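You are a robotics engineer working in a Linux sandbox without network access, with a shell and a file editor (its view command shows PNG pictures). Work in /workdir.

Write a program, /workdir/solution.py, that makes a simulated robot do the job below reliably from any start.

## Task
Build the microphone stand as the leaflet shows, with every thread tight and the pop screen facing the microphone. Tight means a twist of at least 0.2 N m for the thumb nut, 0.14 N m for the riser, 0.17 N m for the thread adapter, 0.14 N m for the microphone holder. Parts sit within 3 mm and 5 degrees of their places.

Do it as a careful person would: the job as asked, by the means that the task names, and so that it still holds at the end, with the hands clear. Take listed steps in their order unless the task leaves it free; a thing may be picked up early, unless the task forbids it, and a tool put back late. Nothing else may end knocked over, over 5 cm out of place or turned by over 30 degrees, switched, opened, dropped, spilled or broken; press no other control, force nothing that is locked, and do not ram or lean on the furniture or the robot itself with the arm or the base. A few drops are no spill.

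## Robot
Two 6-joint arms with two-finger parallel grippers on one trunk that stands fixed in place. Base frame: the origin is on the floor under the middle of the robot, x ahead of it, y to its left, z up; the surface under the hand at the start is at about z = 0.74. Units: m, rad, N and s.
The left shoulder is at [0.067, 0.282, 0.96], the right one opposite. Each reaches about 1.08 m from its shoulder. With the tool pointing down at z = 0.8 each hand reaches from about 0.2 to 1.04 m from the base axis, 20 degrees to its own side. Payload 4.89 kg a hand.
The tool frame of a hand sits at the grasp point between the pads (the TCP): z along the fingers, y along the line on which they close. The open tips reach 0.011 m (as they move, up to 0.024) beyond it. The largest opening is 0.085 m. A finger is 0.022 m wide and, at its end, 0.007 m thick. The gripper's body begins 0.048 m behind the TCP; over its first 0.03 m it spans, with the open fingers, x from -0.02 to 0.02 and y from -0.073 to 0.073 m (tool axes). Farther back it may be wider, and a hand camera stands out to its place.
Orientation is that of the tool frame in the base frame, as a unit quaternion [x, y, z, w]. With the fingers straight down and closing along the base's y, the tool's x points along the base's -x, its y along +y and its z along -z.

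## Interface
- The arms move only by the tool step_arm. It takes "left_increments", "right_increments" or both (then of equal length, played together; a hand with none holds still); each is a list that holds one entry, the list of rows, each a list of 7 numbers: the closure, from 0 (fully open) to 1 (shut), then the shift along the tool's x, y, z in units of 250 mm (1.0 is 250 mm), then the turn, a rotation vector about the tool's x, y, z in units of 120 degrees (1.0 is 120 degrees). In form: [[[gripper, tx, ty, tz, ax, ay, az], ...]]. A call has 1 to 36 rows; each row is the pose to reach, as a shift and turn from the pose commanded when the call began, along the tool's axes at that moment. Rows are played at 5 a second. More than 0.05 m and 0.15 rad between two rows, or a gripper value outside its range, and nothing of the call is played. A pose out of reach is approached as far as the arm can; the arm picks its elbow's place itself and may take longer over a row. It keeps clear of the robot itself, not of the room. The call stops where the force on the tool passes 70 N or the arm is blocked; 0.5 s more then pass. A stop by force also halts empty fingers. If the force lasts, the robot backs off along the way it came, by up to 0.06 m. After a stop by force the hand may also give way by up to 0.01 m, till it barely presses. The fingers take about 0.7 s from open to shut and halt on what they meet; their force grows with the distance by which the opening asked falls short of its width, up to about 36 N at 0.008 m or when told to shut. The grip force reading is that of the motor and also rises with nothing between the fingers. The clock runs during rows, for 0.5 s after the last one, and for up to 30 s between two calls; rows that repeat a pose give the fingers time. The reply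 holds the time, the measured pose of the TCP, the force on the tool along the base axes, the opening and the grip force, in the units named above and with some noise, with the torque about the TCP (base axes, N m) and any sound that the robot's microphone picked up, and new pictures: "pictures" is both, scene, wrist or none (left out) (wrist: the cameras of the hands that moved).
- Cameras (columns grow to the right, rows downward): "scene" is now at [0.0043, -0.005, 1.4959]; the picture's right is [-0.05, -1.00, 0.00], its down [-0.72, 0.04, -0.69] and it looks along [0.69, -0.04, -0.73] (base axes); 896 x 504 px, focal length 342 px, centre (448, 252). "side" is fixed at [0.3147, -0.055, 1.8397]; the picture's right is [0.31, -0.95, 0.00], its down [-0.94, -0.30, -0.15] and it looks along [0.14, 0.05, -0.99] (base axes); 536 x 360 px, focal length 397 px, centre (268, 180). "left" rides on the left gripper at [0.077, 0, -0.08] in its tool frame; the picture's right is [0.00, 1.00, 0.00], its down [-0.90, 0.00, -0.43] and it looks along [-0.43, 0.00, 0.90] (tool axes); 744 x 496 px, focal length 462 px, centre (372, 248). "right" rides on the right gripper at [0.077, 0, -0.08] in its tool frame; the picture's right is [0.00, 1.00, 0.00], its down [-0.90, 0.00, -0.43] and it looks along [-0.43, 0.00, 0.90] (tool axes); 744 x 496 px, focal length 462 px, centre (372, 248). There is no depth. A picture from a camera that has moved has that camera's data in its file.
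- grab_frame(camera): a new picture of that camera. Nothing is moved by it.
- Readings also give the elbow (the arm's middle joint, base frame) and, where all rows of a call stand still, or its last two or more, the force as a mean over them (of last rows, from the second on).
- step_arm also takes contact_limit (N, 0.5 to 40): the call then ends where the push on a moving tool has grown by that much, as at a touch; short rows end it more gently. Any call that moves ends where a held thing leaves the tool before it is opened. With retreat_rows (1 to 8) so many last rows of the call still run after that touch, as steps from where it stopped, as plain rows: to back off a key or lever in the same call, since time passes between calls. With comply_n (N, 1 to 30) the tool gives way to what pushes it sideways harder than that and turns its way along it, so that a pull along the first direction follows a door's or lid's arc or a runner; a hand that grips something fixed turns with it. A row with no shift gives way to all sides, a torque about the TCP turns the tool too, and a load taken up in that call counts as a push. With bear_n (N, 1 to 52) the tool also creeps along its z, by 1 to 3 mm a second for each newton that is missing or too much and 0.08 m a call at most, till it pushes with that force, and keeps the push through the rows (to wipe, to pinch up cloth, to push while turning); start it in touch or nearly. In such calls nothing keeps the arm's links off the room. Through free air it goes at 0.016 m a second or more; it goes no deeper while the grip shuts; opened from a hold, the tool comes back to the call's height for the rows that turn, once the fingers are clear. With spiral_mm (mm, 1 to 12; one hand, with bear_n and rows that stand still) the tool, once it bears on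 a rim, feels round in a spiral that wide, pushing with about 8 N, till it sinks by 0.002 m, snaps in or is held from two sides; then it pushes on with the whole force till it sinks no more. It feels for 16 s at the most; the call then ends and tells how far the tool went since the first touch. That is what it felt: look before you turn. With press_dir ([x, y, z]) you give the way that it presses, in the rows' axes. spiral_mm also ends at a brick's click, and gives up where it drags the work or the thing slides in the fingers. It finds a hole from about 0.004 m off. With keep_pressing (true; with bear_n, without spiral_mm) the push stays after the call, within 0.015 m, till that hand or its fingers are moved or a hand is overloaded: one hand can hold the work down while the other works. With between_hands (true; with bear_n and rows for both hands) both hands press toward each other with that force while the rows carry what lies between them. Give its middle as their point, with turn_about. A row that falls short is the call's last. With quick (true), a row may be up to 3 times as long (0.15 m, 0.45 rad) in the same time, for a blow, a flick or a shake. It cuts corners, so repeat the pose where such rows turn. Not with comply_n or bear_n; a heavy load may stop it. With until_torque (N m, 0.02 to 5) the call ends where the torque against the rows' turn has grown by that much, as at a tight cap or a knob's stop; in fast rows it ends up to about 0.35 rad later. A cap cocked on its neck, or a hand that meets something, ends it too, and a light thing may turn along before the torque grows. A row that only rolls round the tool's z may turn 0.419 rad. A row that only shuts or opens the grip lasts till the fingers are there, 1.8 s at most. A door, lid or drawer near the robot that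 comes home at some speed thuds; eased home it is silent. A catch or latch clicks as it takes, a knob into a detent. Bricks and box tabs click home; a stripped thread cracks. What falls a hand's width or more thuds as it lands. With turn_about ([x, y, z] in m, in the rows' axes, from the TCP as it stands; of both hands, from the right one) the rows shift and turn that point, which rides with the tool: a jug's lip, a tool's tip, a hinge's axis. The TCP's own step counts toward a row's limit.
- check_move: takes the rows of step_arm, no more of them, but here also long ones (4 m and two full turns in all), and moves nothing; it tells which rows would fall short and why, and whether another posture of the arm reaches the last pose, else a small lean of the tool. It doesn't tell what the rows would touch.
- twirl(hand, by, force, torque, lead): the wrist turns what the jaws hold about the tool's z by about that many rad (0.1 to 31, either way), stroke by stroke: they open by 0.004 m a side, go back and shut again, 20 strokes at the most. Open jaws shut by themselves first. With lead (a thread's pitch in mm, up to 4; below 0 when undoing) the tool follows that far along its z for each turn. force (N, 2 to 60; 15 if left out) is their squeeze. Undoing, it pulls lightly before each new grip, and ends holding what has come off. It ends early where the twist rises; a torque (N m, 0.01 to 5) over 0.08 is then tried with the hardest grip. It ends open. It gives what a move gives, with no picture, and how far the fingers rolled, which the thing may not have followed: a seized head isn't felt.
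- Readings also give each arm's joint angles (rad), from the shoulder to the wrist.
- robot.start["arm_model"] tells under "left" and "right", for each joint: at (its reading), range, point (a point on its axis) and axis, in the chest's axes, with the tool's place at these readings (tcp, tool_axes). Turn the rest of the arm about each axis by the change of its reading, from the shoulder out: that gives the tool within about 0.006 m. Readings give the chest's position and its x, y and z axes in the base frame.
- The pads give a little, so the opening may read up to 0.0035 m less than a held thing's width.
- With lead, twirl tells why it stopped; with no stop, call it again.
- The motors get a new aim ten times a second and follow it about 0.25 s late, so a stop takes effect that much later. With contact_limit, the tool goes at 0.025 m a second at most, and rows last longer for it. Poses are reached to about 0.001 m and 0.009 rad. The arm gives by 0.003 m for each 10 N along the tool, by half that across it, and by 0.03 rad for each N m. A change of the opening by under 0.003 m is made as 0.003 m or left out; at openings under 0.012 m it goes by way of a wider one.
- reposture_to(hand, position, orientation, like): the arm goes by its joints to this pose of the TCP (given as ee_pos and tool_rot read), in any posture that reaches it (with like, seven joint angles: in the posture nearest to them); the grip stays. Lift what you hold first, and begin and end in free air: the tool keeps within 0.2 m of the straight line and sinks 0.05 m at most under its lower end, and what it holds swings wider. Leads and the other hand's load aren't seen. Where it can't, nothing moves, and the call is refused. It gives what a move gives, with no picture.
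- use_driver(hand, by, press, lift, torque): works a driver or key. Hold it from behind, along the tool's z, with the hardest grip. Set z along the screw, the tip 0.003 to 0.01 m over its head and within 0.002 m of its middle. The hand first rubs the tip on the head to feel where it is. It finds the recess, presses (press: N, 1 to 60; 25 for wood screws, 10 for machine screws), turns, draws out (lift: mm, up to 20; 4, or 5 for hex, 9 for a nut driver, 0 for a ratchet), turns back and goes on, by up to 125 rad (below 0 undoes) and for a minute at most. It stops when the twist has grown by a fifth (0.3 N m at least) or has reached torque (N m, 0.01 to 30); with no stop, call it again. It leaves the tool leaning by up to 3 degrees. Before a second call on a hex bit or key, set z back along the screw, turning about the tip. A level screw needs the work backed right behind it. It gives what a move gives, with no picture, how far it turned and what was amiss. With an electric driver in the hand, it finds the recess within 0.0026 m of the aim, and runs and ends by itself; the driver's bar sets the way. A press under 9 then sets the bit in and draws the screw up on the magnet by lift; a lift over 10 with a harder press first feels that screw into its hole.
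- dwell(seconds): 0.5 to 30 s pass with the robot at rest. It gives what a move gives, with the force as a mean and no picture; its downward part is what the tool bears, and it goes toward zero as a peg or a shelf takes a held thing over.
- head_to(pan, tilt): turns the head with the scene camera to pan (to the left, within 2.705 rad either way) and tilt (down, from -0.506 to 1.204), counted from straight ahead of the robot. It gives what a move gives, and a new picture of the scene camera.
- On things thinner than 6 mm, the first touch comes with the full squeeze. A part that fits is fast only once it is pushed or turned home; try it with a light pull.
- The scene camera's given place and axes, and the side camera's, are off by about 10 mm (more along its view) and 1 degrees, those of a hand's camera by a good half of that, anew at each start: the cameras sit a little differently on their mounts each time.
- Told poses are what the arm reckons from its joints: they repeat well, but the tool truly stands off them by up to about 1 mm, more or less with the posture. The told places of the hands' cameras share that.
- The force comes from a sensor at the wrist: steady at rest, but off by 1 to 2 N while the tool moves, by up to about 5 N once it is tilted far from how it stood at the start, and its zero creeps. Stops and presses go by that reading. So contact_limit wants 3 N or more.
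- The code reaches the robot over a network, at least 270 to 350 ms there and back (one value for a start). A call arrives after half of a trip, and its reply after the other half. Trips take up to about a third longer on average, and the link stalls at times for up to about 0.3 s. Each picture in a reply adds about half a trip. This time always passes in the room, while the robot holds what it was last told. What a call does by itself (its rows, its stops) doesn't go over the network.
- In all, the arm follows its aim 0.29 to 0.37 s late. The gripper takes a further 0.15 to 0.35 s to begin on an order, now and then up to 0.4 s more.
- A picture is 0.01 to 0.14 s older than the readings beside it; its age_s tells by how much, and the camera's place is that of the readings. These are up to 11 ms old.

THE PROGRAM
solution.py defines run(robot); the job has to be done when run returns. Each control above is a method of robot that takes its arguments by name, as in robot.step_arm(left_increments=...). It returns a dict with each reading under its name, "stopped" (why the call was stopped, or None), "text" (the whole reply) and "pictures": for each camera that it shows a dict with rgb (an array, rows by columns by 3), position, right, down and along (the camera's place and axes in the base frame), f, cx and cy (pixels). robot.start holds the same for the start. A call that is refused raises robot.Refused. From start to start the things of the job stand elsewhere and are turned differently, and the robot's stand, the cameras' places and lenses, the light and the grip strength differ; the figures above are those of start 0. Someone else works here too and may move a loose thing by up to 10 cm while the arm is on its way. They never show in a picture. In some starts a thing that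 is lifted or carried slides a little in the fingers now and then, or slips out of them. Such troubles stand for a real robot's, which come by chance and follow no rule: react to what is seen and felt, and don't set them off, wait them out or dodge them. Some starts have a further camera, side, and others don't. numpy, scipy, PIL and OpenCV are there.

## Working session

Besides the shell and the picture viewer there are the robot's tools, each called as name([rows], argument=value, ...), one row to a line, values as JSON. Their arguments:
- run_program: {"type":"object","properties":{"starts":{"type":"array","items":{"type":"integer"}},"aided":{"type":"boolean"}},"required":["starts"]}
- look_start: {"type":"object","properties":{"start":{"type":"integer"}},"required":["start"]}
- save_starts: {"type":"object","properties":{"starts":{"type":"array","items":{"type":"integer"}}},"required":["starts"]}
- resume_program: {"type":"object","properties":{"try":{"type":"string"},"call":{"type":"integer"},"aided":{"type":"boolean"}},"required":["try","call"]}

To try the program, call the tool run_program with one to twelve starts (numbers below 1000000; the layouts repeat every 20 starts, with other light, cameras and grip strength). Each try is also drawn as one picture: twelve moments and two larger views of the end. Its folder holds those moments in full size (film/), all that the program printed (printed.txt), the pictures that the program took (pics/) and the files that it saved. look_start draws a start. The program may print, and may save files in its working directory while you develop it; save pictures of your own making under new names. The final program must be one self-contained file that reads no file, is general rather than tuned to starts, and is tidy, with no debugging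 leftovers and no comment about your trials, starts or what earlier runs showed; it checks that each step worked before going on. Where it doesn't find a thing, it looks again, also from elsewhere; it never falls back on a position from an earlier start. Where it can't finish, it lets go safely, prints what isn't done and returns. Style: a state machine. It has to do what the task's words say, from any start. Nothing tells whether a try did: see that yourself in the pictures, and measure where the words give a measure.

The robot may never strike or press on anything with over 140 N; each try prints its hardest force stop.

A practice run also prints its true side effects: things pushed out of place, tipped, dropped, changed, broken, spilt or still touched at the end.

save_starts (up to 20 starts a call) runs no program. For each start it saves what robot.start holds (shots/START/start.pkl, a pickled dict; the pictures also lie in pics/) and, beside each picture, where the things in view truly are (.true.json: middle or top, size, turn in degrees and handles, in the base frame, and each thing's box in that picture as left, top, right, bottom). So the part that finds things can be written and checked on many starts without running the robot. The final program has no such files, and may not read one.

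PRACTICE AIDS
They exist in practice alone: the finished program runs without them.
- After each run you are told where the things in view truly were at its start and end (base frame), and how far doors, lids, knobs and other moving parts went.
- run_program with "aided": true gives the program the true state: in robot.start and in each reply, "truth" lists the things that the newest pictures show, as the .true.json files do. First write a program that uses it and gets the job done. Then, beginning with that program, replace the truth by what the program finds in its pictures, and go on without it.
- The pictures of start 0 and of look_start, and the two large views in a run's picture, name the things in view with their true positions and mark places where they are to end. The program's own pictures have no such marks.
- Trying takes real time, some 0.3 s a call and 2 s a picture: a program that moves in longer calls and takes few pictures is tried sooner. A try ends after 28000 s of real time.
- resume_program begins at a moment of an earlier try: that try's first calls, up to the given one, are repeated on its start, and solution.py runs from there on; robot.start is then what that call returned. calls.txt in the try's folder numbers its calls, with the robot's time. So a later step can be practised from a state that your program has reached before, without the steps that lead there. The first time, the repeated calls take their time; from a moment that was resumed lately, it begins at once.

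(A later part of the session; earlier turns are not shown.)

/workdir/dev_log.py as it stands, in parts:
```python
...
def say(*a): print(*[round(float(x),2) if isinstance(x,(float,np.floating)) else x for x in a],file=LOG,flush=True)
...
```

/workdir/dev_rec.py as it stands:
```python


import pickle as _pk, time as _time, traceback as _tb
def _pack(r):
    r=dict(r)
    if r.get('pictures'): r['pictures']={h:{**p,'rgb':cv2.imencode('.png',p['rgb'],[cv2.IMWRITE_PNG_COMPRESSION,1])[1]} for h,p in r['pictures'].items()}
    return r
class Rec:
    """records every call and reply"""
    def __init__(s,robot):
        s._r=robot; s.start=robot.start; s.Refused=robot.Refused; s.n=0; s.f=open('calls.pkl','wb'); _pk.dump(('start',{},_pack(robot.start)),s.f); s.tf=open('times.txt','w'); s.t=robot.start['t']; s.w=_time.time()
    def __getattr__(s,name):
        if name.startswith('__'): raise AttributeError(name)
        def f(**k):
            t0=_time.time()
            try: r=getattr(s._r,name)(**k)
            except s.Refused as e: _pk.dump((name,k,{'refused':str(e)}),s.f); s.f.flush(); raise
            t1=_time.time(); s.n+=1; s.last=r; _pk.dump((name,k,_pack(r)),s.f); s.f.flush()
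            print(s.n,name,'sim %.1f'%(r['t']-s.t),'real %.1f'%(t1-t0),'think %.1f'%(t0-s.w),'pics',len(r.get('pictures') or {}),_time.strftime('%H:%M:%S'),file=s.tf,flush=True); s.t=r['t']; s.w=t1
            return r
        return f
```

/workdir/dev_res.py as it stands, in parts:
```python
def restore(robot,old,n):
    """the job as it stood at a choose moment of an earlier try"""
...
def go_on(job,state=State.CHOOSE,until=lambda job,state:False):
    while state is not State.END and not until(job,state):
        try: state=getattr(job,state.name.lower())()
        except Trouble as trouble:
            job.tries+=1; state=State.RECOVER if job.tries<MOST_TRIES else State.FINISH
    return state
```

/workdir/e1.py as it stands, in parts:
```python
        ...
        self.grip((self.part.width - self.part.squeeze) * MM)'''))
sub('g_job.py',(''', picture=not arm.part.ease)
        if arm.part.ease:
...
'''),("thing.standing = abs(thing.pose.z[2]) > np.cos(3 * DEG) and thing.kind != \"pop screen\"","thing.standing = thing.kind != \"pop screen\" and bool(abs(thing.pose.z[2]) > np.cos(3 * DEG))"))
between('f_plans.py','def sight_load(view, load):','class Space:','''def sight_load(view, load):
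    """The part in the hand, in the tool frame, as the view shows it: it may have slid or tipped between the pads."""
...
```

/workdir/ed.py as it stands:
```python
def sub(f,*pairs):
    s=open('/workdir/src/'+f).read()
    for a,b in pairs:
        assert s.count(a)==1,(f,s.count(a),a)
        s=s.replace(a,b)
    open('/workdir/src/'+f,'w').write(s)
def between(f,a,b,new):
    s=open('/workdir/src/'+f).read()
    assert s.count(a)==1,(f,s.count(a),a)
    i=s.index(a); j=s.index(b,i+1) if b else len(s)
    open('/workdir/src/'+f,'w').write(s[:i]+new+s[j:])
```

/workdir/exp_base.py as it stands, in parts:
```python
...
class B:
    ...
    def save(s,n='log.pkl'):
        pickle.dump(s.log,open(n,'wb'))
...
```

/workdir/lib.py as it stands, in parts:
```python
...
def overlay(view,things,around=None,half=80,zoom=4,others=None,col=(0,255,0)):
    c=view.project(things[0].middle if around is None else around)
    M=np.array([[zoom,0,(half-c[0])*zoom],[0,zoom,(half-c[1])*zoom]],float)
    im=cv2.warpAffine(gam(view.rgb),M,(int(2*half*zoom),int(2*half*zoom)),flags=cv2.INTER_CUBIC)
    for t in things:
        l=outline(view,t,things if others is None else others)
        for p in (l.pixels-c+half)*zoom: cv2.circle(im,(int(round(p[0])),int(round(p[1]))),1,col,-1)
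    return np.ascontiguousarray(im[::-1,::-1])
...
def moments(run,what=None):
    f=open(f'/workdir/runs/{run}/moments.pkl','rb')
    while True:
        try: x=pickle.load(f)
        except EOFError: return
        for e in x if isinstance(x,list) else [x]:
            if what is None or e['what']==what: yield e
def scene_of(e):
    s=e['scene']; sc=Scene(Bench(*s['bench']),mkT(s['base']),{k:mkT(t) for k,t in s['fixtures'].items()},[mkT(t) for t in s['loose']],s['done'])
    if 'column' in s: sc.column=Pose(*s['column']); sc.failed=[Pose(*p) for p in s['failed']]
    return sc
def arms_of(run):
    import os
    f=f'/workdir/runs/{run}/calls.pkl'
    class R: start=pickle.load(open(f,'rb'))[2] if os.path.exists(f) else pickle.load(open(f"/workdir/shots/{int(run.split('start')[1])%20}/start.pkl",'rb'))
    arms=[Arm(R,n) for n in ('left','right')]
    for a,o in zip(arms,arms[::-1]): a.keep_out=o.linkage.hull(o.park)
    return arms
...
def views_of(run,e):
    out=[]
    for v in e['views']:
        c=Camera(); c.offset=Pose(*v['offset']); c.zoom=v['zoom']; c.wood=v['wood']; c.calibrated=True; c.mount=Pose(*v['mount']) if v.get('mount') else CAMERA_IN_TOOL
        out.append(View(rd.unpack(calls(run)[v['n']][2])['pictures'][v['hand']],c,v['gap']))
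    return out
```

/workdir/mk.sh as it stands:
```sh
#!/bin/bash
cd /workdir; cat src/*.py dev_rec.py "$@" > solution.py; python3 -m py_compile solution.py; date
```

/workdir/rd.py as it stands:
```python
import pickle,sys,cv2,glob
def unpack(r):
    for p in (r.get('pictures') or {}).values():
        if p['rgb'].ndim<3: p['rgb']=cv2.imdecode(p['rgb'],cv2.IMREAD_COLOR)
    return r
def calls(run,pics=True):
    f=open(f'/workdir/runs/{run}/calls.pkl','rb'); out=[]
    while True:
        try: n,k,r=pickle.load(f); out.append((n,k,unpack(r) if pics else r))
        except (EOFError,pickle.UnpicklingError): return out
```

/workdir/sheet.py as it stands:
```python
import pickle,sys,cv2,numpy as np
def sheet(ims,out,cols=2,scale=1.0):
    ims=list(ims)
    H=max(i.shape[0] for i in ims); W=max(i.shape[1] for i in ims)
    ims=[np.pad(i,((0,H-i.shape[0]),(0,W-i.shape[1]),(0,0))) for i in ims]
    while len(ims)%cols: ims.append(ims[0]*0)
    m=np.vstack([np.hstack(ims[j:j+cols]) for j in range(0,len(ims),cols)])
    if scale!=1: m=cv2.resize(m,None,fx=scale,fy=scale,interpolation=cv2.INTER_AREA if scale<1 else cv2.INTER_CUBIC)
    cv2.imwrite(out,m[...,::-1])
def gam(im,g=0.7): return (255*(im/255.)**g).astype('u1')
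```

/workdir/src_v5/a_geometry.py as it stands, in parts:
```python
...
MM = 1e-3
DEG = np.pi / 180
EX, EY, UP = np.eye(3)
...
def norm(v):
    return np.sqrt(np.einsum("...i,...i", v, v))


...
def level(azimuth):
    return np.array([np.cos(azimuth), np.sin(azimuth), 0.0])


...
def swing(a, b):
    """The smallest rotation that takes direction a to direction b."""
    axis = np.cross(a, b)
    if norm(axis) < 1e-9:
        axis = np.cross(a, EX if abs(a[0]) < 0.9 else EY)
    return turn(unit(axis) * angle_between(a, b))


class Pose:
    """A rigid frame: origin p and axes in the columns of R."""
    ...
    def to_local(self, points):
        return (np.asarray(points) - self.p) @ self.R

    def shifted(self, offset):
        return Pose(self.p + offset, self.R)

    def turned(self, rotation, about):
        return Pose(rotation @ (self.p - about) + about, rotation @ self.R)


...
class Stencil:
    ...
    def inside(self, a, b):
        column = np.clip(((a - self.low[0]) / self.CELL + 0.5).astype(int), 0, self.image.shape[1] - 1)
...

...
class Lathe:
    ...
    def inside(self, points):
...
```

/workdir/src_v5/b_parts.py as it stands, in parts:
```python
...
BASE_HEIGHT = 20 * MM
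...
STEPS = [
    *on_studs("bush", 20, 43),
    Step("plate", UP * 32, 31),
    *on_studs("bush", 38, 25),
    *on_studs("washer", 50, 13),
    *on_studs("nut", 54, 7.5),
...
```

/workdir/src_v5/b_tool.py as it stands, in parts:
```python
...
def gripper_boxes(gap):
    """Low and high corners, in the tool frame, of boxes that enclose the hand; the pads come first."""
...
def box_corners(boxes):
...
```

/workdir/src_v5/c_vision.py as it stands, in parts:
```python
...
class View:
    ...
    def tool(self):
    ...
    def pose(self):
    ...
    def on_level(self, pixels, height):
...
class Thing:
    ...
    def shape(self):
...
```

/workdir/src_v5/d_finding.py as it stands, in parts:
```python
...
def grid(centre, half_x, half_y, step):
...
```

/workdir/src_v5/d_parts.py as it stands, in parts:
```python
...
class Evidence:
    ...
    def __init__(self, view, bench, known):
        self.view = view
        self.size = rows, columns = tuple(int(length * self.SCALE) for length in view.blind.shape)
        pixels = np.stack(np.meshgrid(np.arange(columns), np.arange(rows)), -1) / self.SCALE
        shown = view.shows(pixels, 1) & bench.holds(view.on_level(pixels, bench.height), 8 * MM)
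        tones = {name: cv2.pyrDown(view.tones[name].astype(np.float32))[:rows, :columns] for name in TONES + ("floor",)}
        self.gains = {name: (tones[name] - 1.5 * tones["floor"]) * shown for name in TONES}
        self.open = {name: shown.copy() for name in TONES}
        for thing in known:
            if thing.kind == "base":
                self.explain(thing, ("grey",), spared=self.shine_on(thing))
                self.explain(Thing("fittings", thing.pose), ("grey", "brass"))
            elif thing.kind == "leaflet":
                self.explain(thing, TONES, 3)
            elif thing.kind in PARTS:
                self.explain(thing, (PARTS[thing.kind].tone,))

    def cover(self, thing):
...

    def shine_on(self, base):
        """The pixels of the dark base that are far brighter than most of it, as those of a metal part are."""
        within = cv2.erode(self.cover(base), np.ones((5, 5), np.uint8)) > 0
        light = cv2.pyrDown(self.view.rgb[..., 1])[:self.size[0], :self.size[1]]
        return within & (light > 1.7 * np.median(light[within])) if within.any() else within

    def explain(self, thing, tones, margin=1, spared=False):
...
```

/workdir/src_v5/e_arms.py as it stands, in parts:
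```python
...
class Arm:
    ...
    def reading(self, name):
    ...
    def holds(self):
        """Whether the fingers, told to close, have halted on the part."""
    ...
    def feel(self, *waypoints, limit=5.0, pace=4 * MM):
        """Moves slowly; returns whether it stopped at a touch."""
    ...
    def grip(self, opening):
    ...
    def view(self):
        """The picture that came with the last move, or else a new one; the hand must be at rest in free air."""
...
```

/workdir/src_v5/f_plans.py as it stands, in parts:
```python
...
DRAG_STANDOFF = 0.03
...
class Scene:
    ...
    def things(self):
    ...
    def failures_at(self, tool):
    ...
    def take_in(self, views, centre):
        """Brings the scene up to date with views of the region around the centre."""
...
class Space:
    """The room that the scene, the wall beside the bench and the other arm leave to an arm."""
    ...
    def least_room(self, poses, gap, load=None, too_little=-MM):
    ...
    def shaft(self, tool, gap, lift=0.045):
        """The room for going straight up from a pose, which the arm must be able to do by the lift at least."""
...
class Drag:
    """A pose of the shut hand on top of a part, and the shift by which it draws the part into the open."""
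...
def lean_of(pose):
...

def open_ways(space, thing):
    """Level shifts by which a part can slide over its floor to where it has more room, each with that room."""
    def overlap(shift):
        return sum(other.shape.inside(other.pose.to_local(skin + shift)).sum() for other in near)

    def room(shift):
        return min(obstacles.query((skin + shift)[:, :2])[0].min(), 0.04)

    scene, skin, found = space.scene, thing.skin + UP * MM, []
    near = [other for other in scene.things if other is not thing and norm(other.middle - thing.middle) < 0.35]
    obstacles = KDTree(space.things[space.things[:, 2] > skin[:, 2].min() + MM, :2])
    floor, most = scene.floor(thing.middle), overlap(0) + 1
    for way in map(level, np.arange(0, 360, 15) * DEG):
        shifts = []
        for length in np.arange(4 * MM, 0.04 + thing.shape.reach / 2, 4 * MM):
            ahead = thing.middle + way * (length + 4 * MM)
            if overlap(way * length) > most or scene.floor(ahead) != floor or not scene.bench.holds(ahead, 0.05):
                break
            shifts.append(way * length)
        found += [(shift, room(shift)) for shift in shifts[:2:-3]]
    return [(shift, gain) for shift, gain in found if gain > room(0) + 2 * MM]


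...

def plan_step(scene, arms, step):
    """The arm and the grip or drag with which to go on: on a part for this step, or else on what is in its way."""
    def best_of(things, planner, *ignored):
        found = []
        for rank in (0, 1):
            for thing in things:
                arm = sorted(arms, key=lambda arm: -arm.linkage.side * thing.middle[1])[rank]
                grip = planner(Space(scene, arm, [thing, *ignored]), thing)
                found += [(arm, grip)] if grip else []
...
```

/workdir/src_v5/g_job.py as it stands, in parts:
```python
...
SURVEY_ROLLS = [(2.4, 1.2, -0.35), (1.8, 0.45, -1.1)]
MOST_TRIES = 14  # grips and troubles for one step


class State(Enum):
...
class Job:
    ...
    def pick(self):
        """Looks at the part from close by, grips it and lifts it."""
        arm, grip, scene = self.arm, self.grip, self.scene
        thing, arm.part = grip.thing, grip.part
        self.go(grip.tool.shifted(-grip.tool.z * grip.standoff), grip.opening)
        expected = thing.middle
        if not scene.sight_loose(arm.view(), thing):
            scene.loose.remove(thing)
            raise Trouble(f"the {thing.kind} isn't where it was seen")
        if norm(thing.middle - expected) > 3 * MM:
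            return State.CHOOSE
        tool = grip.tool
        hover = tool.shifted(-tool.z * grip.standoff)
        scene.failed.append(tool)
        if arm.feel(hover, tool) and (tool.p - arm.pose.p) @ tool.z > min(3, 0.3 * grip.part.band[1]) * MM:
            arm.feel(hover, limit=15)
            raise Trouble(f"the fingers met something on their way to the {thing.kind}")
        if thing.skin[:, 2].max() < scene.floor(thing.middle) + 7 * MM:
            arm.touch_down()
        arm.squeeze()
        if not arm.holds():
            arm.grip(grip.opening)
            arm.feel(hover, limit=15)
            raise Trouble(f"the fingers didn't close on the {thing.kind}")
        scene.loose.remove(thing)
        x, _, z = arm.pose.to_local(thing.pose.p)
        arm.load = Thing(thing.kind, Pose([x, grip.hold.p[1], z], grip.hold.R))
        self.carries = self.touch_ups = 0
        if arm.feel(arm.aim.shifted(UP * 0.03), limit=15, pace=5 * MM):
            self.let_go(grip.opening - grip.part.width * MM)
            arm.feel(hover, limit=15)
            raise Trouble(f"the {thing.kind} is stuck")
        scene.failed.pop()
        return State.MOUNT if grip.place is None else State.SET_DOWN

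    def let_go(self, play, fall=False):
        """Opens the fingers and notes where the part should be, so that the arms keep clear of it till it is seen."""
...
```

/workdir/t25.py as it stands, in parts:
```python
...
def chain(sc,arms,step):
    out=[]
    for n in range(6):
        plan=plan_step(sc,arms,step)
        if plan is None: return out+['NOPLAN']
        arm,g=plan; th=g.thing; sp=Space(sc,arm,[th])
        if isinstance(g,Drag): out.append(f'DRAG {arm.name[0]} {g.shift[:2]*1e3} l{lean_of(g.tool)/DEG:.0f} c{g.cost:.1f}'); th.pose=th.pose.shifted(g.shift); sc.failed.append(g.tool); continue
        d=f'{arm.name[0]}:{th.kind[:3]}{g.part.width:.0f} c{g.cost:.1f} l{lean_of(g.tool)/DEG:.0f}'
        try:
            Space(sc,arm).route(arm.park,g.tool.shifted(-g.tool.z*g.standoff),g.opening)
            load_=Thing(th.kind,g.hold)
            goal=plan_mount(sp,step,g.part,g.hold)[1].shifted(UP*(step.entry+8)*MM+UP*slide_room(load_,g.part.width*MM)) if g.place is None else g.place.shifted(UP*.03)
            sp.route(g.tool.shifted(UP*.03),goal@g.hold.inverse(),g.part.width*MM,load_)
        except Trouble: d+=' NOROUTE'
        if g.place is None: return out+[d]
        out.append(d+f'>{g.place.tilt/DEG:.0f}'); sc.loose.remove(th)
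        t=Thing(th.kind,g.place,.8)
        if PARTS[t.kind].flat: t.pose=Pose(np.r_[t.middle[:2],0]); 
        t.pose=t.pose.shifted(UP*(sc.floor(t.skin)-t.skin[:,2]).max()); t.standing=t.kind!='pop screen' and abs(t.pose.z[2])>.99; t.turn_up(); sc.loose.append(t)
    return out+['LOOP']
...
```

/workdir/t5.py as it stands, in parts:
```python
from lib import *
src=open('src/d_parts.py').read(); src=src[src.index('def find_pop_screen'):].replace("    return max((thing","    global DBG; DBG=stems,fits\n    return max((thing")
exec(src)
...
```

```bash
cd /workdir && sed -n 1,27p src/a_geometry.py && grep -n -A6 "^def grid" src/*.py && cat > e4.py <<'E'
from ed import *
sub('g_job.py',
("""        tool = grip.tool
        hover = tool.shifted(-tool.z * grip.standoff)
        scene.failed.append(tool)
""","""        tool, bare = grip.tool, arm.reading("force")[2]
        hover = tool.shifted(-tool.z * grip.standoff)
        scene.failed.append(tool)
"""),
("""        if arm.feel(arm.aim.shifted(UP * 0.03), limit=15, pace=5 * MM):
            self.let_go(grip.opening - grip.part.width * MM)
""","""        if thing.kind == "pop screen" and thing.pose.tilt < 5 * DEG:
            arm.feel(arm.aim.turned(swing(thing.pose.z, UP), thing.pose.p), pace=2 * MM)
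        gripped = arm.aim
        if arm.feel(gripped.shifted(UP * 0.03), limit=15, pace=5 * MM) or bare - arm.reading("force")[2] > HEAVIEST:
            arm.feel(gripped, limit=15)
            self.let_go(grip.opening - grip.part.width * MM)
"""),
("""MOST_TRIES = 14  # grips and troubles for one step
""","""MOST_TRIES = 14  # grips and troubles for one step
HEAVIEST = 4.0  # N; a part that seems to weigh more is taking its tray along
"""),
('''"""Looks at the part from close by, grips it and lifts it."""''','''"""Looks at the part from close by, grips it and lifts it; one that leans in a socket is righted first."""'''))
E
python3 e4.py && cat > t38.py <<'E'
from lib import *
from t25 import chain
for run in sys.argv[1:]:
    e=list(moments(run,'choose'))[-2]; sc=scene_of(e); sc.failed=[]; st=STEPS[sc.done]; t0=time.time()
    t=[t for t in sc.loose if t.kind==st.kind][0]
    print(run,st.kind,sc.base.pose.to_local(t.middle)*1e3,round(t.pose.tilt/DEG),' | '.join(chain(sc,arms_of(run),st)),sc.base.pose.to_local(t.middle)*1e3,f'{time.time()-t0:.0f}s',flush=True)
E
sed -i 's/^seed,N=int(sys.argv\[1\]),int(sys.argv\[2\]); kinds=\(.*\); rng=np.random.default_rng(seed)$/if __name__=="__main__": seed,N=int(sys.argv[1]),int(sys.argv[2]); kinds=\1; rng=np.random.default_rng(seed)/' t25.py && OMP_NUM_THREADS=1 python3 t38.py 020_start61 020_start64 020_start66 020_start67 020_start69
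```

```text
"""Builds the microphone stand of the leaflet with a two-armed robot.

The hand cameras are calibrated on the stand base, every part is found by fitting its shape to the
pictures, and each leaflet step runs through the states find, pick, (stand up), mount and verify.
Lengths are in metres, except in the part drawings and gripper outlines, which are in millimetres.
"""
from collections import Counter
from dataclasses import dataclass, field, replace
from enum import Enum, auto
from functools import cached_property, lru_cache
from itertools import islice, product

import cv2
import numpy as np
from scipy.spatial import KDTree
from scipy.spatial.transform import Rotation

# ------------------------------------------------------------------------------------------------
# Geometry
# ------------------------------------------------------------------------------------------------

MM = 1e-3
DEG = np.pi / 180
EX, EY, UP = np.eye(3)
TOOL_DOWN = np.diag([-1.0, 1.0, -1.0])


src/d_finding.py:10:def grid(centre, half_x, half_y, step):
src/d_finding.py-11-    x, y = np.meshgrid(*[np.arange(-(half // step), half // step + 1) * step for half in (half_x, half_y)], indexing="ij")
src/d_finding.py-12-    return centre + np.stack([x, y, np.zeros_like(x)], -1)
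src/d_finding.py-13-
src/d_finding.py-14-
src/d_finding.py-15-def tone_at(views, tone, points):
src/d_finding.py-16-    """The mean tone at the points over the views that show them, and the number of those views."""
020_start61 collar [ 31.3  -62.73  22.45] 0 NOPLAN [ 31.3  -62.73  22.45] 30s
020_start64 washer [ -1.33 -36.5   22.14] 0 NOPLAN [ -1.33 -36.5   22.14] 27s
020_start66 washer [ -5.6  -37.13  21.44] 0 NOPLAN [ -5.6  -37.13  21.44] 27s
020_start67 collar [ -2.69 -34.92  22.39] 0 NOPLAN [ -2.69 -34.92  22.39] 29s
020_start69 collar [  2.33 -38.91  30.32] 37 NOPLAN [  2.33 -38.91  30.32] 11s
```

```bash
cd /workdir && cat > e5.py <<'E'
from ed import *
between('f_plans.py','def open_ways(','def plan_step(','''def way_out(space, thing):
    """A function that tells how far a part is from open ground after a level shift; a squeeze counts as a long way."""
    step, half, heights = 2 * MM, 0.1, thing.skin[:, 2]
    places = grid(thing.middle, half, half, step)
    above = space.things[space.things[:, 2] > heights.min() + 2 * MM]
    room, play = [KDTree(points[:, :2]).query(places[..., :2])[0] - norm((thing.skin - thing.middle)[:, :2]).max()
                  for points in (above, above[above[:, 2] < max(heights.max() + MM, above[:, 2].min() + MM)])]
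    toll = step * (1 + np.maximum(-play, 0) / MM + np.clip(1 - room / 0.012, 0, 2))
    way = np.where((room > 0.02) & space.scene.bench.holds(places, 0.05), 0.0, 1.0)
    for reach in [np.ones((3, 3), np.uint8), cv2.getStructuringElement(cv2.MORPH_CROSS, (3, 3))] * len(way):
        way = np.minimum(way, cv2.erode(way, reach) + toll)
    return lambda shift: way[tuple(np.round(shift[:2] / step).astype(int) + len(way) // 2)]


def open_ways(space, thing):
    """Level shifts by which a part can slide toward open ground, each with the way that it gains."""
    def overlap(shift):
        return sum(other.shape.inside(other.pose.to_local(skin + shift)).sum() for other in near)

    scene, skin, way_left, found = space.scene, thing.skin + UP * MM, way_out(space, thing), []
    near = [other for other in scene.things if other is not thing and norm(other.middle - thing.middle) < 0.35]
    most = overlap(0) + 1
    for way in map(level, np.arange(0, 360, 15) * DEG):
        shifts = takewhile(lambda shift: overlap(shift) <= most and scene.bench.holds(thing.middle + shift, 0.05),
                           np.outer(np.arange(4 * MM, 0.04 + thing.shape.reach / 2, 4 * MM), way))
        for shift in list(shifts)[:0:-2]:
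            falls = scene.floor(thing.middle + shift + way * 4 * MM) != scene.floor(thing.middle)
            found.append((shift, (way_left(0 * shift) - way_left(shift)) / (4 if falls else 1)))
    return [(shift, gain) for shift, gain in found if gain > 2 * MM]


def presses(space, thing):
    """Clear poses of the shut hand with its tips on top of a part; each with the point of touch and its cost."""
    tips, ways = box_corners(gripper_boxes(0)[:4]).reshape(-1, 3), [level(angle * DEG) for angle in range(0, 360, 45)]
    offsets = [np.zeros(3)] + [way * share * thing.shape.reach for way in ways for share in (0.35, 0.7)]
    pointings = [-UP] + [way * np.sin(lean * DEG) - UP * np.cos(lean * DEG) for way in ways for lean in (20, 40)]
    for offset in offsets:
        under = thing.skin[norm((thing.skin - thing.middle - offset)[:, :2]) < 7 * MM]
        for pointing, roll in product(pointings, np.arange(-2.4, 2.5, 0.6)) if len(under) > 5 else ():
            point = np.r_[(thing.middle + offset)[:2], under[:, 2].max()]
            axes = space.linkage.tool(point, pointing, roll).R
            heights = tips @ axes[2]
            tool = Pose(point - axes @ tips[heights < heights.min() + MM].mean(0), axes)
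            if can_press(space, tool):
                yield tool, point, 0.1 * norm(offset) / MM + lean_of(tool) + 3 * space.scene.failures_at(tool)


def can_press(space, tool):
    backs = [tool.shifted(-tool.z * back) for back in (0, 0.015, DRAG_STANDOFF)]
    return space.least_room(backs, 0, None, 0) > 0 and space.shaft(backs[-1], 0, 0) > 0


def plan_drag(space, thing):
    """A way to draw a part that can't be gripped out of its corner, or None."""
    floor, ways = space.scene.floor, open_ways(space, thing)
    drags = [Drag(thing, tool, shift, cost - 60 * gain) for tool, point, cost in (presses(space, thing) if ways else ())
             for shift, gain in ways if floor(point + shift) == floor(thing.middle)]
    for drag in sorted(drags, key=lambda each: each.cost)[:12000]:
        poses = [drag.tool.shifted(drag.shift * share) for share in (1, 0.5, 0.75, 0.25)]
        if space.least_room(poses, 0, None, 0) > 0 and can_press(space, poses[0]):
            return drag
    return None


''')
sub('a_geometry.py',("import islice, product","import islice, product, takewhile"))
E
python3 e5.py && sed -i 's/th.pose=th.pose.shifted(g.shift); sc.failed.append(g.tool); continue/th.pose=th.pose.shifted(g.shift); th.pose=th.pose.shifted(UP*min(0,sc.floor(th.middle)-th.skin[:,2].min())); sc.failed.append(g.tool); out[-1]+=f" at{sc.base.pose.to_local(th.middle)*1e3}"; continue/' t25.py && export OMP_NUM_THREADS=1 && (python3 t38.py 020_start61 020_start64 020_start66 & python3 t38.py 020_start67 020_start69; wait)
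```

```text
020_start67 collar [ -2.69 -34.92  22.39] 0 NOPLAN [ -2.69 -34.92  22.39] 36s
020_start61 collar [ 31.3  -62.73  22.45] 0 DRAG l [-11.59   3.11] l20 c0.7 at[ 41.41 -69.2    2.45] | DRAG l [-11.39  42.5 ] l20 c-5.1 at[  39.38 -113.15    2.45] | l:col30 c0.4 l0 [  39.38 -113.15    2.45] 68s
020_start69 collar [  2.33 -38.91  30.32] 37 DRAG r [11.59  3.11] l0 c-2.8 at[ 14.33 -39.24  30.32] | DRAG r [27.05 -7.25] l0 c-3.0 at[ 38.19 -53.9   30.32] | r:col30 c4.2 l15>30 | r:col30 c0.4 l0 [ 38.19 -53.9   30.32] 41s
020_start64 washer [ -1.33 -36.5   22.14] 0 DRAG l [ 2.07 -7.73] l0 c-0.5 at[ -9.33 -36.56  22.14] | DRAG l [ 25.46 -25.46] l20 c-1.4 at[-40.38 -54.79  22.14] | r:was24 c1.9 l0 [-40.38 -54.79  22.14] 66s
020_start66 washer [ -5.6  -37.13  21.44] 0 NOPLAN [ -5.6  -37.13  21.44] 34s
```

```bash
cd /workdir && cat > t39.py <<'E'
from lib import *
for run in sys.argv[1:]:
    e=list(moments(run,'choose'))[-2]; sc=scene_of(e); sc.failed=[]; st=STEPS[sc.done]; t0=time.time()
    t=[t for t in sc.loose if t.kind==st.kind][0]; B=sc.base.pose
    for arm in arms_of(run):
        sp=Space(sc,arm,[t]); w=open_ways(sp,t); t1=time.time(); p=list(presses(sp,t)); t2=time.time()
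        print(run,arm.name,'ways',[(tuple((B.R.T@s*1e3)[:2].round().astype(int).tolist()),round(g*1e3)) for s,g in w][:20],len(p),f'{t2-t1:.0f}s')
        print('  ',Counter((tuple((B.to_local(q)*1e3)[:2].round().astype(int).tolist()),round(lean_of(tool)/DEG)) for tool,q,c in p))
        wl=way_out(sp,t)
    for y in range(6,-12,-2): print(' '.join('%4.0f'%(wl(B.R@np.array([x,y,0])*MM)*1e3) for x in range(-20,21,4)))
E
OMP_NUM_THREADS=1 python3 t39.py 020_start66 020_start67
```

```text
020_start66 left ways [((-8, 43), 8), ((-19, 40), 22), ((-29, 33), 19), ((-24, 27), 5), ((-8, 9), 6), ((-10, 7), 11), ((-19, 7), 5), ((-11, 4), 15), ((-20, 1), 15), ((-12, 1), 20), ((-24, -5), 28), ((-16, -3), 28), ((-8, -2), 14), ((32, -2), 17), ((24, -2), 14), ((16, -1), 6), ((20, 4), 2), ((33, 29), 9), ((25, 36), 7)] 3 3s
   Counter({((-10, -38), 20): 1, ((-5, -41), 20): 1, ((1, -42), 20): 1})
020_start66 right ways [((-8, 43), 8), ((-19, 40), 22), ((-29, 33), 19), ((-24, 27), 5), ((-8, 9), 6), ((-10, 7), 11), ((-19, 7), 5), ((-11, 4), 15), ((-20, 1), 15), ((-12, 1), 20), ((-24, -5), 28), ((-16, -3), 28), ((-8, -2), 14), ((32, -2), 17), ((24, -2), 14), ((16, -1), 6), ((20, 4), 2), ((33, 29), 9), ((25, 36), 7)] 9 3s
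   Counter({((-5, -41), 20): 3, ((1, -42), 20): 3, ((-10, -44), 20): 1, ((-1, -36), 0): 1, ((3, -36), 0): 1})
  60   54   53   55   61   69   76   73   70   66   66
  54   49   49   51   57   64   72   73   65   62   62
  50   49   44   50   57   64   71   72   65   58   58
  45   44   42   50   57   64   71   72   65   58   54
  40   40   42   50   60   65   72   73   65   61   50
  36   36   42   53   68   70   72   76   70   66   58
  32   34   46   59   75   81   77   82   82   73   62
  28   31   43   60   88   96   84   92   94   82   66
  25   31   46   68  104  110   92  104  110   93   66
020_start67 left ways [((29, 33), 32), ((24, 27), 14), ((20, 39), 18), ((-3, 44), 13), ((-2, 36), 4), ((-14, 42), 34), ((-11, 34), 18), ((-24, 37), 38), ((-20, 30), 18), ((-7, 10), 4), ((-12, 11), 9), ((-6, 5), 8), ((-18, 9), 10), ((-11, 5), 16), ((-16, 3), 27), ((-8, 2), 12), ((-20, -1), 31), ((-12, -1), 26), ((24, 2), 11), ((16, 1), 8)] 0 3s
   Counter()
020_start67 right ways [((29, 33), 32), ((24, 27), 14), ((20, 39), 18), ((-3, 44), 13), ((-2, 36), 4), ((-14, 42), 34), ((-11, 34), 18), ((-24, 37), 38), ((-20, 30), 18), ((-7, 10), 4), ((-12, 11), 9), ((-6, 5), 8), ((-18, 9), 10), ((-11, 5), 16), ((-16, 3), 27), ((-8, 2), 12), ((-20, -1), 31), ((-12, -1), 26), ((24, 2), 11), ((16, 1), 8)] 1 4s
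   Counter({((7, -40), 40): 1})
  79   68   72   80   88   97  102  102   97   93   93
  72   64   71   79   88   96   97   96   91   87   88
  64   64   70   78   83   91   99   92   87   82   83
  57   58   65   74   82   91   99   92   83   78   78
  52   56   65   77   83   91   99   96   91   82   73
  48   56   69   86   88   97  101  101   97   82   69
  47   52   71   94  100  105  101  109  105   86   68
  42   56   80  109  116  116  113  121  126  103   78
  45   61   91  109  133  136  125  142  142  111   76
```

```bash
cd /workdir && cat > e6.py <<'E'
from ed import *
sub('f_plans.py',("return space.least_room(backs, 0, None, 0) > 0 and space.shaft(backs[-1], 0, 0) > 0","return space.least_room(backs, 0) > -MM and space.shaft(backs[-1], 0, 0) > -MM"),
("space.least_room(poses, 0, None, 0) > 0 and can_press","space.least_room(poses, 0) > -MM and can_press"),
("np.arange(-2.4, 2.5, 0.6)","np.arange(-2.4, 2.5, 0.4)"),("for lean in (20, 40)]","for lean in (15, 30, 45)]"))
E
python3 e6.py; export OMP_NUM_THREADS=1 && (python3 t38.py 020_start61 020_start64 020_start66 & python3 t38.py 020_start67 020_start69; wait)
```

```text
020_start67 collar [ -2.69 -34.92  22.39] 0 NOPLAN [ -2.69 -34.92  22.39] 45s
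020_start61 collar [ 31.3  -62.73  22.45] 0 DRAG l [-11.59   3.11] l15 c0.6 at[ 41.41 -69.2    2.45] | DRAG l [ 0. 44.] l15 c-5.7 at[  28.07 -111.13    2.45] | l:col30 c0.4 l0 [  28.07 -111.13    2.45] 83s
020_start69 collar [  2.33 -38.91  30.32] 37 DRAG r [11.59  3.11] l0 c-2.8 at[ 14.33 -39.24  30.32] | DRAG r [27.05 -7.25] l0 c-3.0 at[ 38.19 -53.9   30.32] | r:col30 c4.2 l15>30 | r:col30 c0.4 l0 [ 38.19 -53.9   30.32] 62s
020_start64 washer [ -1.33 -36.5   22.14] 0 DRAG r [  4.14 -15.45] l30 c-0.1 at[-17.33 -36.62  22.14] | DRAG r [ 24.25 -14.  ] l0 c-1.6 at[-36.99 -56.56  22.14] | r:was24 c1.8 l0 [-36.99 -56.56  22.14] 72s
020_start66 washer [ -5.6  -37.13  21.44] 0 DRAG r [ 0. 16.] l15 c-0.6 at[-21.31 -40.17  21.44] | DRAG r [-14.14  14.14] l0 c-1.0 at[-32.5  -56.74  21.44] | l:was24 c3.7 l0 [-32.5  -56.74  21.44] 83s
```

```bash
cd /workdir && cat > t40.py <<'E'
from lib import *
from PIL import Image
run=sys.argv[1]; lo=int(sys.argv[2])
e=[e for e in moments(run,'take_in') if e['n']>=lo][0]; sc=scene_of(e); vs=views_of(run,e); print(e['n'])
ims=[overlay(v,[],around=sc.base.pose.p+UP*.03,half=130,zoom=1.6) for v in vs]
Image.fromarray(np.concatenate(ims,1)).save('v.png')
E
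grep -n -A4 "DROP riser" runs/020_start71/log.txt | cut -c1-100; OMP_NUM_THREADS=1 python3 t40.py 020_start71 $(grep -A3 "DROP riser" runs/020_start71/log.txt | grep -o "^#[0-9]*" | head -1 | tr -d '#'); sed -n 1,110p src/c_vision.py
```

```text
295:   DROP riser [30.6 18.3 86.9]
296-!! #342 TROUBLE in mount: forced drop of the riser
297-#342 t1786 RECOVER r 13:riser try 3
298-#344 t1792 SEARCH r 13:riser try 3
299-   base True  [-1.9 -0.6 -0.8] -0.08 m 0.88
349

# ------------------------------------------------------------------------------------------------
# Pictures and the fitting of shapes to them
# ------------------------------------------------------------------------------------------------

def ramp(value, low, high):
    return np.clip((value - low) / (high - low), 0, 1)


def chroma(rgb):
    """The logarithms of red over green and of blue over green."""
    logs = np.log(rgb + 6.0)
    return logs[..., ::2] - logs[..., 1:2]


class Camera:
    """How a hand camera truly sits and sees, relative to what it tells."""

    def __init__(self):
        self.mount = CAMERA_IN_TOOL  # its told place on the tool
        self.offset, self.zoom = Pose(), 1.0
        self.wood = None
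        self.calibrated = False

    def find_mount(self, views, positions):
        """Finds how far along its view the camera is told to sit, from the tool's positions read with the views."""
        rows = np.concatenate([np.c_[np.eye(3), view.told.z] for view in views])
        misses = np.ravel([view.tool.p for view in views]) - np.ravel(positions)
        self.mount = self.mount @ Pose(UP * np.linalg.lstsq(rows, misses, rcond=None)[0][3])

    def balance(self, rgb):
        """Notes how the camera shows the bench's wood, from a picture that is mostly bench."""
        pixels = cv2.blur(rgb, (5, 5))[::4, ::4].reshape(-1, 3).astype(np.float32)
        tints = chroma(pixels)
        warm = tints[:, 0] - tints[:, 1] > 0.5
        self.wood = np.median(pixels[warm & (pixels[:, 1] >= np.percentile(pixels[warm, 1], 30))], 0)


class View:
    """One picture of a hand camera, with the hand itself masked out."""

    def __init__(self, picture, camera, gap):
        axes = np.array([picture["right"], picture["down"], picture["along"]]).T
        self.told = Pose(picture["position"], Rotation.from_matrix(axes).as_matrix())
        self.camera, self.gap = camera, gap
        self.told_focal = picture["f"]
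        self.centre = np.array([picture["cx"], picture["cy"]]) - 0.5
        self.rgb = picture["rgb"]
        self.smooth = cv2.GaussianBlur(np.sqrt(self.rgb.astype(np.float32)) * 16, (0, 0), 0.7)
        self.mask_hand()

    def mask_hand(self):
        self.blind = np.zeros(self.rgb.shape[:2], np.uint8)
        for corners in box_corners(gripper_boxes(self.gap)[:8]):
            fill(self.blind, self.project(self.tool.to_world(corners)), convex=True)
        margin = 5 if self.camera.calibrated else 71
        self.blind = cv2.dilate(self.blind, np.ones((margin, margin), np.uint8))

    @property
    def tool(self):
        return self.told @ self.camera.mount.inverse()

    @property
    def pose(self):
        return self.told @ self.camera.offset

    @property
    def focal(self):
        return self.told_focal * self.camera.zoom

    @cached_property
    def tones(self):
        """For each pixel, how much it looks like each material, from 0 to 1."""
        rgb = cv2.GaussianBlur(self.rgb.astype(np.float32), (0, 0), 0.9)
        red, blue = np.moveaxis(chroma(rgb) - chroma(self.camera.wood), -1, 0)
        light = rgb[..., 0] / self.camera.wood[0]
        glare = ramp(light, 1.0, 1.15) * ramp(-red, 0.06, 0.11) * ramp(-blue, -0.15, -0.05)
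        dark = ramp(-light, -0.38, -0.27)
        tones = {"red": ramp(red, 0.28, 0.48), "blue": ramp(blue - red, 0.9, 1.2),
                 "brass": np.maximum(ramp(-blue, 0.15, 0.28), glare)}
        tones["grey"] = np.maximum(ramp(blue - red, 0.08, 0.22), 0.35 * dark) * (1 - np.maximum(tones["blue"], glare))
        tones["any"] = np.max([dark, *tones.values()], 0)
        tones["floor"] = ramp(light, 0.36, 0.6) * (1 - tones["any"])
        tones["tray"] = ramp(red, 0.02, 0.08) * (1 - tones["any"])
        tones["bench"] = ramp(light, 0.55, 0.7) * (1 - tones["any"])
        return tones

    def project(self, points):
        local = self.pose.to_local(points)
        return local[..., :2] / np.maximum(local[..., 2:], MM) * self.focal + self.centre

    def rays(self, pixels):
        flat = (np.asarray(pixels) - self.centre) / self.focal
        return unit(np.concatenate([flat, np.ones_like(flat[..., :1])], -1)) @ self.pose.R.T

    def on_level(self, pixels, height):
        rays, eye = self.rays(pixels), self.pose.p
        return eye + rays * (height - eye[2]) / np.minimum(rays[..., 2:], -1e-3)

    def shows(self, pixels, border=4):
        rows, columns = self.blind.shape
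        inside = (pixels >= border).all(-1) & (pixels < [columns - border, rows - border]).all(-1)
        return inside & (self.read(self.blind, pixels) == 0)

    @staticmethod
    def read(image, pixels):
        column = np.clip(np.round(pixels[..., 0]), 0, image.shape[1] - 1).astype(int)
        row = np.clip(np.round(pixels[..., 1]), 0, image.shape[0] - 1).astype(int)
        return image[row, column]
```

View /workdir/v.png

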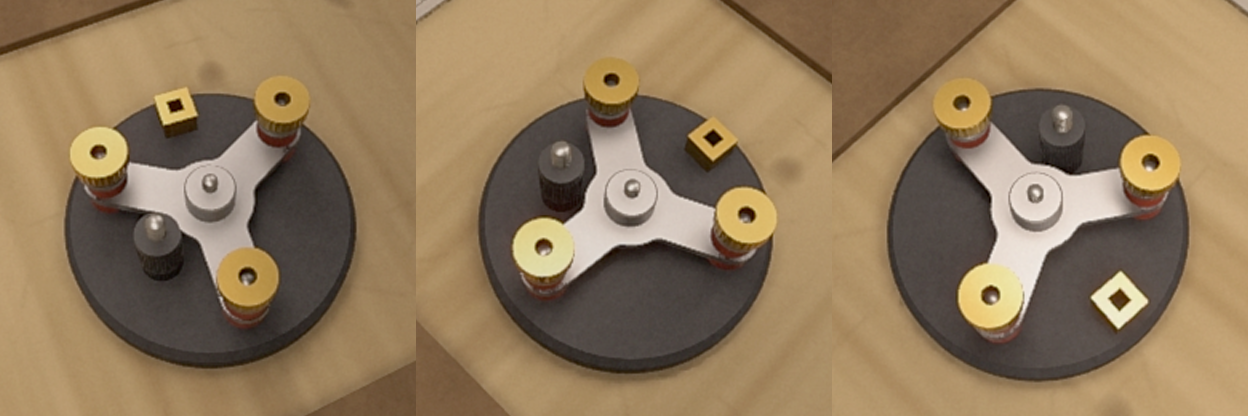

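```bash
cd /workdir && cat > e7.py <<'E'
from ed import *
sub('d_parts.py',("spared=self.shine_on(thing))","spared=self.stands_out(thing))"),
('''    def shine_on(self, base):
        """The pixels of the dark base that are far brighter than most of it, as those of a metal part are."""
        within = cv2.erode(self.cover(base), np.ones((5, 5), np.uint8)) > 0
        light = cv2.pyrDown(self.view.rgb[..., 1])[:self.size[0], :self.size[1]]
        return within & (light > 1.7 * np.median(light[within])) if within.any() else within
''','''    def stands_out(self, base):
        """The pixels of the base's grey top that are far brighter or darker than most, as those of a part on it are."""
        within = norm(self.view.on_level(self.pixels, base.pose.p[2] + BASE_HEIGHT)[..., :2] - base.pose.p[:2]) < 71 * MM
        light = cv2.pyrDown(self.view.rgb[..., 1])[:self.size[0], :self.size[1]] + 1.0
        return within & (np.abs(np.log(light / np.median(light[within]))) > 0.5) if within.any() else within
'''),
("        pixels = np.stack(np.meshgrid(np.arange(columns), np.arange(rows)), -1) / self.SCALE\n","        self.pixels = pixels = np.stack(np.meshgrid(np.arange(columns), np.arange(rows)), -1) / self.SCALE\n"))
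E
python3 e7.py; cat t9.py; cat cmp9.py; cat > t41.py <<'E'
from lib import *
for a in sys.argv[1:]:
    run,lo=a.split(':')
    e=[e for e in moments(run,'take_in') if e['n']>=int(lo)][0]; sc=scene_of(e); vs=views_of(run,e); t0=time.time()
    sc.loose=[t for t in sc.loose if norm((t.middle-sc.base.pose.p)[:2])>.1]
    sc.take_in(vs,e['centre'])
    print(run,e['n'],[(t.kind,t.standing,round(t.pose.tilt/DEG),round(t.match,2),sc.base.pose.to_local(t.middle)*1e3) for t in sc.loose if norm((t.middle-sc.base.pose.p)[:2])<.11],dict(sc.missing),f'{time.time()-t0:.0f}s')
E
OMP_NUM_THREADS=1 python3 t41.py 020_start71:345 020_start64:170 020_start66:200
```

```text
"""survey regression: python3 t9.py SRC out.pkl runs..."""
import sys,glob,pickle,lib
from lib import *
exec(compile(''.join(open(f).read() for f in sorted(glob.glob(f'/workdir/{sys.argv[1]}/*.py'))),'b','exec'),lib.__dict__)
out={}
for run in sys.argv[3:]:
    for e in moments(run,'take_in'):
        vs=lib.views_of(run,e); sc=lib.scene_of(e); c=e['centre']
        sc.loose=[t for t in sc.loose if np.abs(t.middle-c)[:2].max()>.2 or t.kind=='pop screen']; old=list(sc.loose); t0=time.time()
        sc.take_in(vs,c)
        out[run,e['n']]=[(t.kind,t.standing,t.pose.tilt/DEG,t.middle,t.match) for t in sc.loose if t not in old and t.kind!='pop screen'],time.time()-t0
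    lib._C.clear(); pickle.dump(out,open(sys.argv[2],'wb'))
import pickle,sys,numpy as np
a,b=[pickle.load(open(f,'rb')) for f in sys.argv[1:3]]
D=lambda t:f'{t[0]}:{"S"*bool(t[1])}{t[2]:.0f}@{t[3][0]:.3f},{t[3][1]:.3f},{t[3][2]:.3f}/{t[4]*100:.0f}'
n=0
for k in a:
    if k not in b: continue
    A,B=a[k][0],b[k][0]; n+=len(A)
    same=lambda s,t:s[0]==t[0] and s[1]==t[1] and np.linalg.norm(s[3]-t[3])<.002 and abs(s[2]-t[2])<8
    x=[D(s) for s in A if not any(same(s,t) for t in B)]; y=[D(s) for s in B if not any(same(s,t) for t in A)]
    if x or y: print(k,'old',x,'new',y)
print(len(a),len(b),n,'time',np.mean([a[k][1] for k in a if k in b]),np.mean([b[k][1] for k in a if k in b]))
020_start71 349 [('riser', True, 0, np.float64(0.72), array([31.72, 17.6 , 46.17]))] {} 7s
020_start64 172 [('washer', True, 0, np.float64(0.83), array([ -1.34, -36.49,  22.06]))] {} 7s
020_start66 201 [('washer', True, 0, np.float64(0.77), array([ -5.41, -37.26,  21.61]))] {} 7s
```

```bash
cd /workdir && export OMP_NUM_THREADS=1; R="020_start60 020_start63 020_start65 020_start68 020_start70 020_start71 020_start67"; (timeout 570 python3 t9.py src_v5 old.pkl $R & timeout 570 python3 t9.py src new.pkl $R; wait); python3 cmp9.py old.pkl new.pkl
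```

```text
54 54 244 time 8.782834808031717 10.174475603633457
```

```bash
cd /workdir && python3 - <<'E'
from lib import moments
N={}
for s in (61,64,66,69,71,62):
    es=list(moments(f'020_start{s}','choose')); d=es[-1]['scene']['done']
    print(s,d,[e['n'] for e in es if e['scene']['done']==d][:8])
E
grep -n "^#" runs/020_start62/log.txt | tail -22 | head -5; sed -n 1,3p runs/020_start62/calls.txt | cut -c1-200
```

```text
61 14 [302, 314, 319, 326, 331, 332, 335, 336]
64 9 [152, 153, 158, 159, 163, 164, 167, 168]
66 9 [185, 186, 192, 193, 197, 198, 201, 202]
69 14 [257, 269, 274, 275, 278, 279, 283, 284]
71 13 [314, 327, 332, 344, 349, 352, 356, 362]
62 19 [457, 470, 475, 479, 482, 486, 490, 494]
401:#446 t2437 PICK r 18:windscreen 
406:#452 t2456 MOUNT r 18:windscreen 
411:#456 t2471 VERIFY r 18:windscreen 
414:#457 t2473 PICK r 19:pop screen 
419:#463 t2491 MOUNT r 19:pop screen 
1 3.2 s step_arm
2 6.4 s step_arm
3 10.0 s step_arm
```

```bash
cd /workdir && cat > exp_6.py <<'E'

import os as _os
def run(robot):
    S=int(_os.getcwd().split('start')[-1]); n={61:319,64:158,66:192,69:274,71:344,62:457}[S]
    job=restore(robot,f'020_start{S}',n); d=job.scene.done
    if S==71: job.leads=[job.scene.base.pose.p]
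    go_on(job,until=lambda j,s:j.scene.done>d)
    say('END',job.scene.done)
E
./mk.sh dev_log.py dev_mom.py dev_res.py exp_6.py
```

```text
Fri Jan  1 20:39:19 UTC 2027
```

resume_program(try="020_start64", call=158)

```text
start 64: the program ran to its end; ended at 1046 s after 64 calls; force stops 0; side effects: none; picture: runs/021_start64/film.png
truly, at the start (base frame, m): stand base middle [0.645, -0.023, 0.771], turned 105.0 degrees; three-armed plate middle [0.811, 0.2, 0.763], turned -79.0 degrees; rubber bush middle [0.639, 0.339, 0.755], turned -100.0 degrees; rubber bush middle [0.659, 0.388, 0.746], turned 73.0 degrees; load washer middle [0.61, 0.255, 0.758], turned -90.0 degrees; rubber bush middle [0.704, 0.304, 0.755], turned -55.0 degrees; rubber bush middle [0.649, 0.175, 0.755], turned -126.0 degrees; load washer middle [0.665, 0.255, 0.758], turned -90.0 degrees; rubber bush middle [0.72, 0.135, 0.755], turned -90.0 degrees; rubber bush middle [0.72, 0.19, 0.755], turned -90.0 degrees; load washer middle [0.72, 0.255, 0.758], turned -90.0 degrees; blue collar middle [0.628, -0.287, 0.758], turned -92.0 degrees; grey microphone middle [0.597, -0.369, 0.798], turned -122.0 degrees; blue windscreen middle [0.662, -0.362, 0.771], turned 91.0 degrees; pop screen middle [0.809, -0.263, 0.865], turned -92.0 degrees; thumb nut middle [0.6, 0.203, 0.756], turned -99.0 degrees
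truly, at the end (base frame, m): stand base middle [0.645, -0.023, 0.771], turned 105.0 degrees; three-armed plate middle [0.655, -0.033, 0.786], turned -136.0 degrees; rubber bush middle [0.593, -0.037, 0.784], turned -174.0 degrees; rubber bush middle [0.683, -0.061, 0.784], turned 130.0 degrees; load washer middle [0.659, 0.029, 0.792], turned 158.0 degrees; rubber bush middle [0.683, -0.062, 0.766], turned 163.0 degrees; rubber bush middle [0.66, 0.029, 0.784], turned 114.0 degrees; load washer middle [0.684, -0.062, 0.792], turned -7.0 degrees; rubber bush middle [0.593, -0.037, 0.766], turned -75.0 degrees; rubber bush middle [0.659, 0.029, 0.766], turned 179.0 degrees; load washer middle [0.593, -0.037, 0.792], turned -95.0 degrees; blue collar middle [0.628, -0.287, 0.758], turned -92.0 degrees; grey microphone middle [0.597, -0.369, 0.798], turned -122.0 degrees; blue windscreen middle [0.662, -0.362, 0.771], turned 91.0 degrees; pop screen middle [0.809, -0.263, 0.865], turned -92.0 degrees; thumb nut middle [0.6, 0.203, 0.756], turned -99.0 degrees
```

resume_program(try="020_start66", call=192)

```text
start 66: the program ran to its end; ended at 1111 s after 40 calls; force stops 0; side effects: none; picture: runs/022_start66/film.png
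truly, at the start (base frame, m): stand base middle [0.657, -0.034, 0.771], turned -101.0 degrees; three-armed plate middle [0.798, 0.23, 0.77], turned -90.0 degrees; rubber bush middle [0.734, 0.144, 0.755], turned -19.0 degrees; rubber bush middle [0.61, 0.19, 0.755], turned -90.0 degrees; load washer middle [0.61, 0.255, 0.758], turned -90.0 degrees; rubber bush middle [0.665, 0.135, 0.755], turned -90.0 degrees; rubber bush middle [0.762, 0.33, 0.755], turned 21.0 degrees; load washer middle [0.665, 0.255, 0.758], turned -90.0 degrees; rubber bush middle [0.676, 0.18, 0.755], turned 58.0 degrees; rubber bush middle [0.72, 0.19, 0.755], turned -90.0 degrees; load washer middle [0.72, 0.255, 0.758], turned -90.0 degrees; blue collar middle [0.617, -0.301, 0.758], turned -87.0 degrees; grey microphone middle [0.668, -0.384, 0.798], turned 144.0 degrees; blue windscreen middle [0.777, -0.368, 0.771], turned 144.0 degrees; pop screen middle [0.796, -0.261, 0.865], turned -87.0 degrees; thumb nut middle [0.642, 0.382, 0.747], turned -84.0 degrees
truly, at the end (base frame, m): stand base middle [0.657, -0.034, 0.771], turned -101.0 degrees; three-armed plate middle [0.67, -0.036, 0.786], turned -101.0 degrees; rubber bush middle [0.639, 0.018, 0.784], turned 126.0 degrees; rubber bush middle [0.64, 0.017, 0.766], turned 169.0 degrees; load washer middle [0.621, -0.074, 0.792], turned -102.0 degrees; rubber bush middle [0.621, -0.074, 0.766], turned -70.0 degrees; rubber bush middle [0.71, -0.044, 0.784], turned 143.0 degrees; load washer middle [0.64, 0.017, 0.792], turned -26.0 degrees; rubber bush middle [0.71, -0.044, 0.766], turned -87.0 degrees; rubber bush middle [0.621, -0.074, 0.784], turned -29.0 degrees; load washer middle [0.71, -0.044, 0.792], turned 93.0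 degrees; blue collar middle [0.617, -0.301, 0.758], turned -87.0 degrees; grey microphone middle [0.668, -0.384, 0.798], turned 144.0 degrees; blue windscreen middle [0.777, -0.368, 0.771], turned 144.0 degrees; pop screen middle [0.796, -0.261, 0.865], turned -87.0 degrees; thumb nut middle [0.642, 0.382, 0.747], turned -84.0 degrees
```

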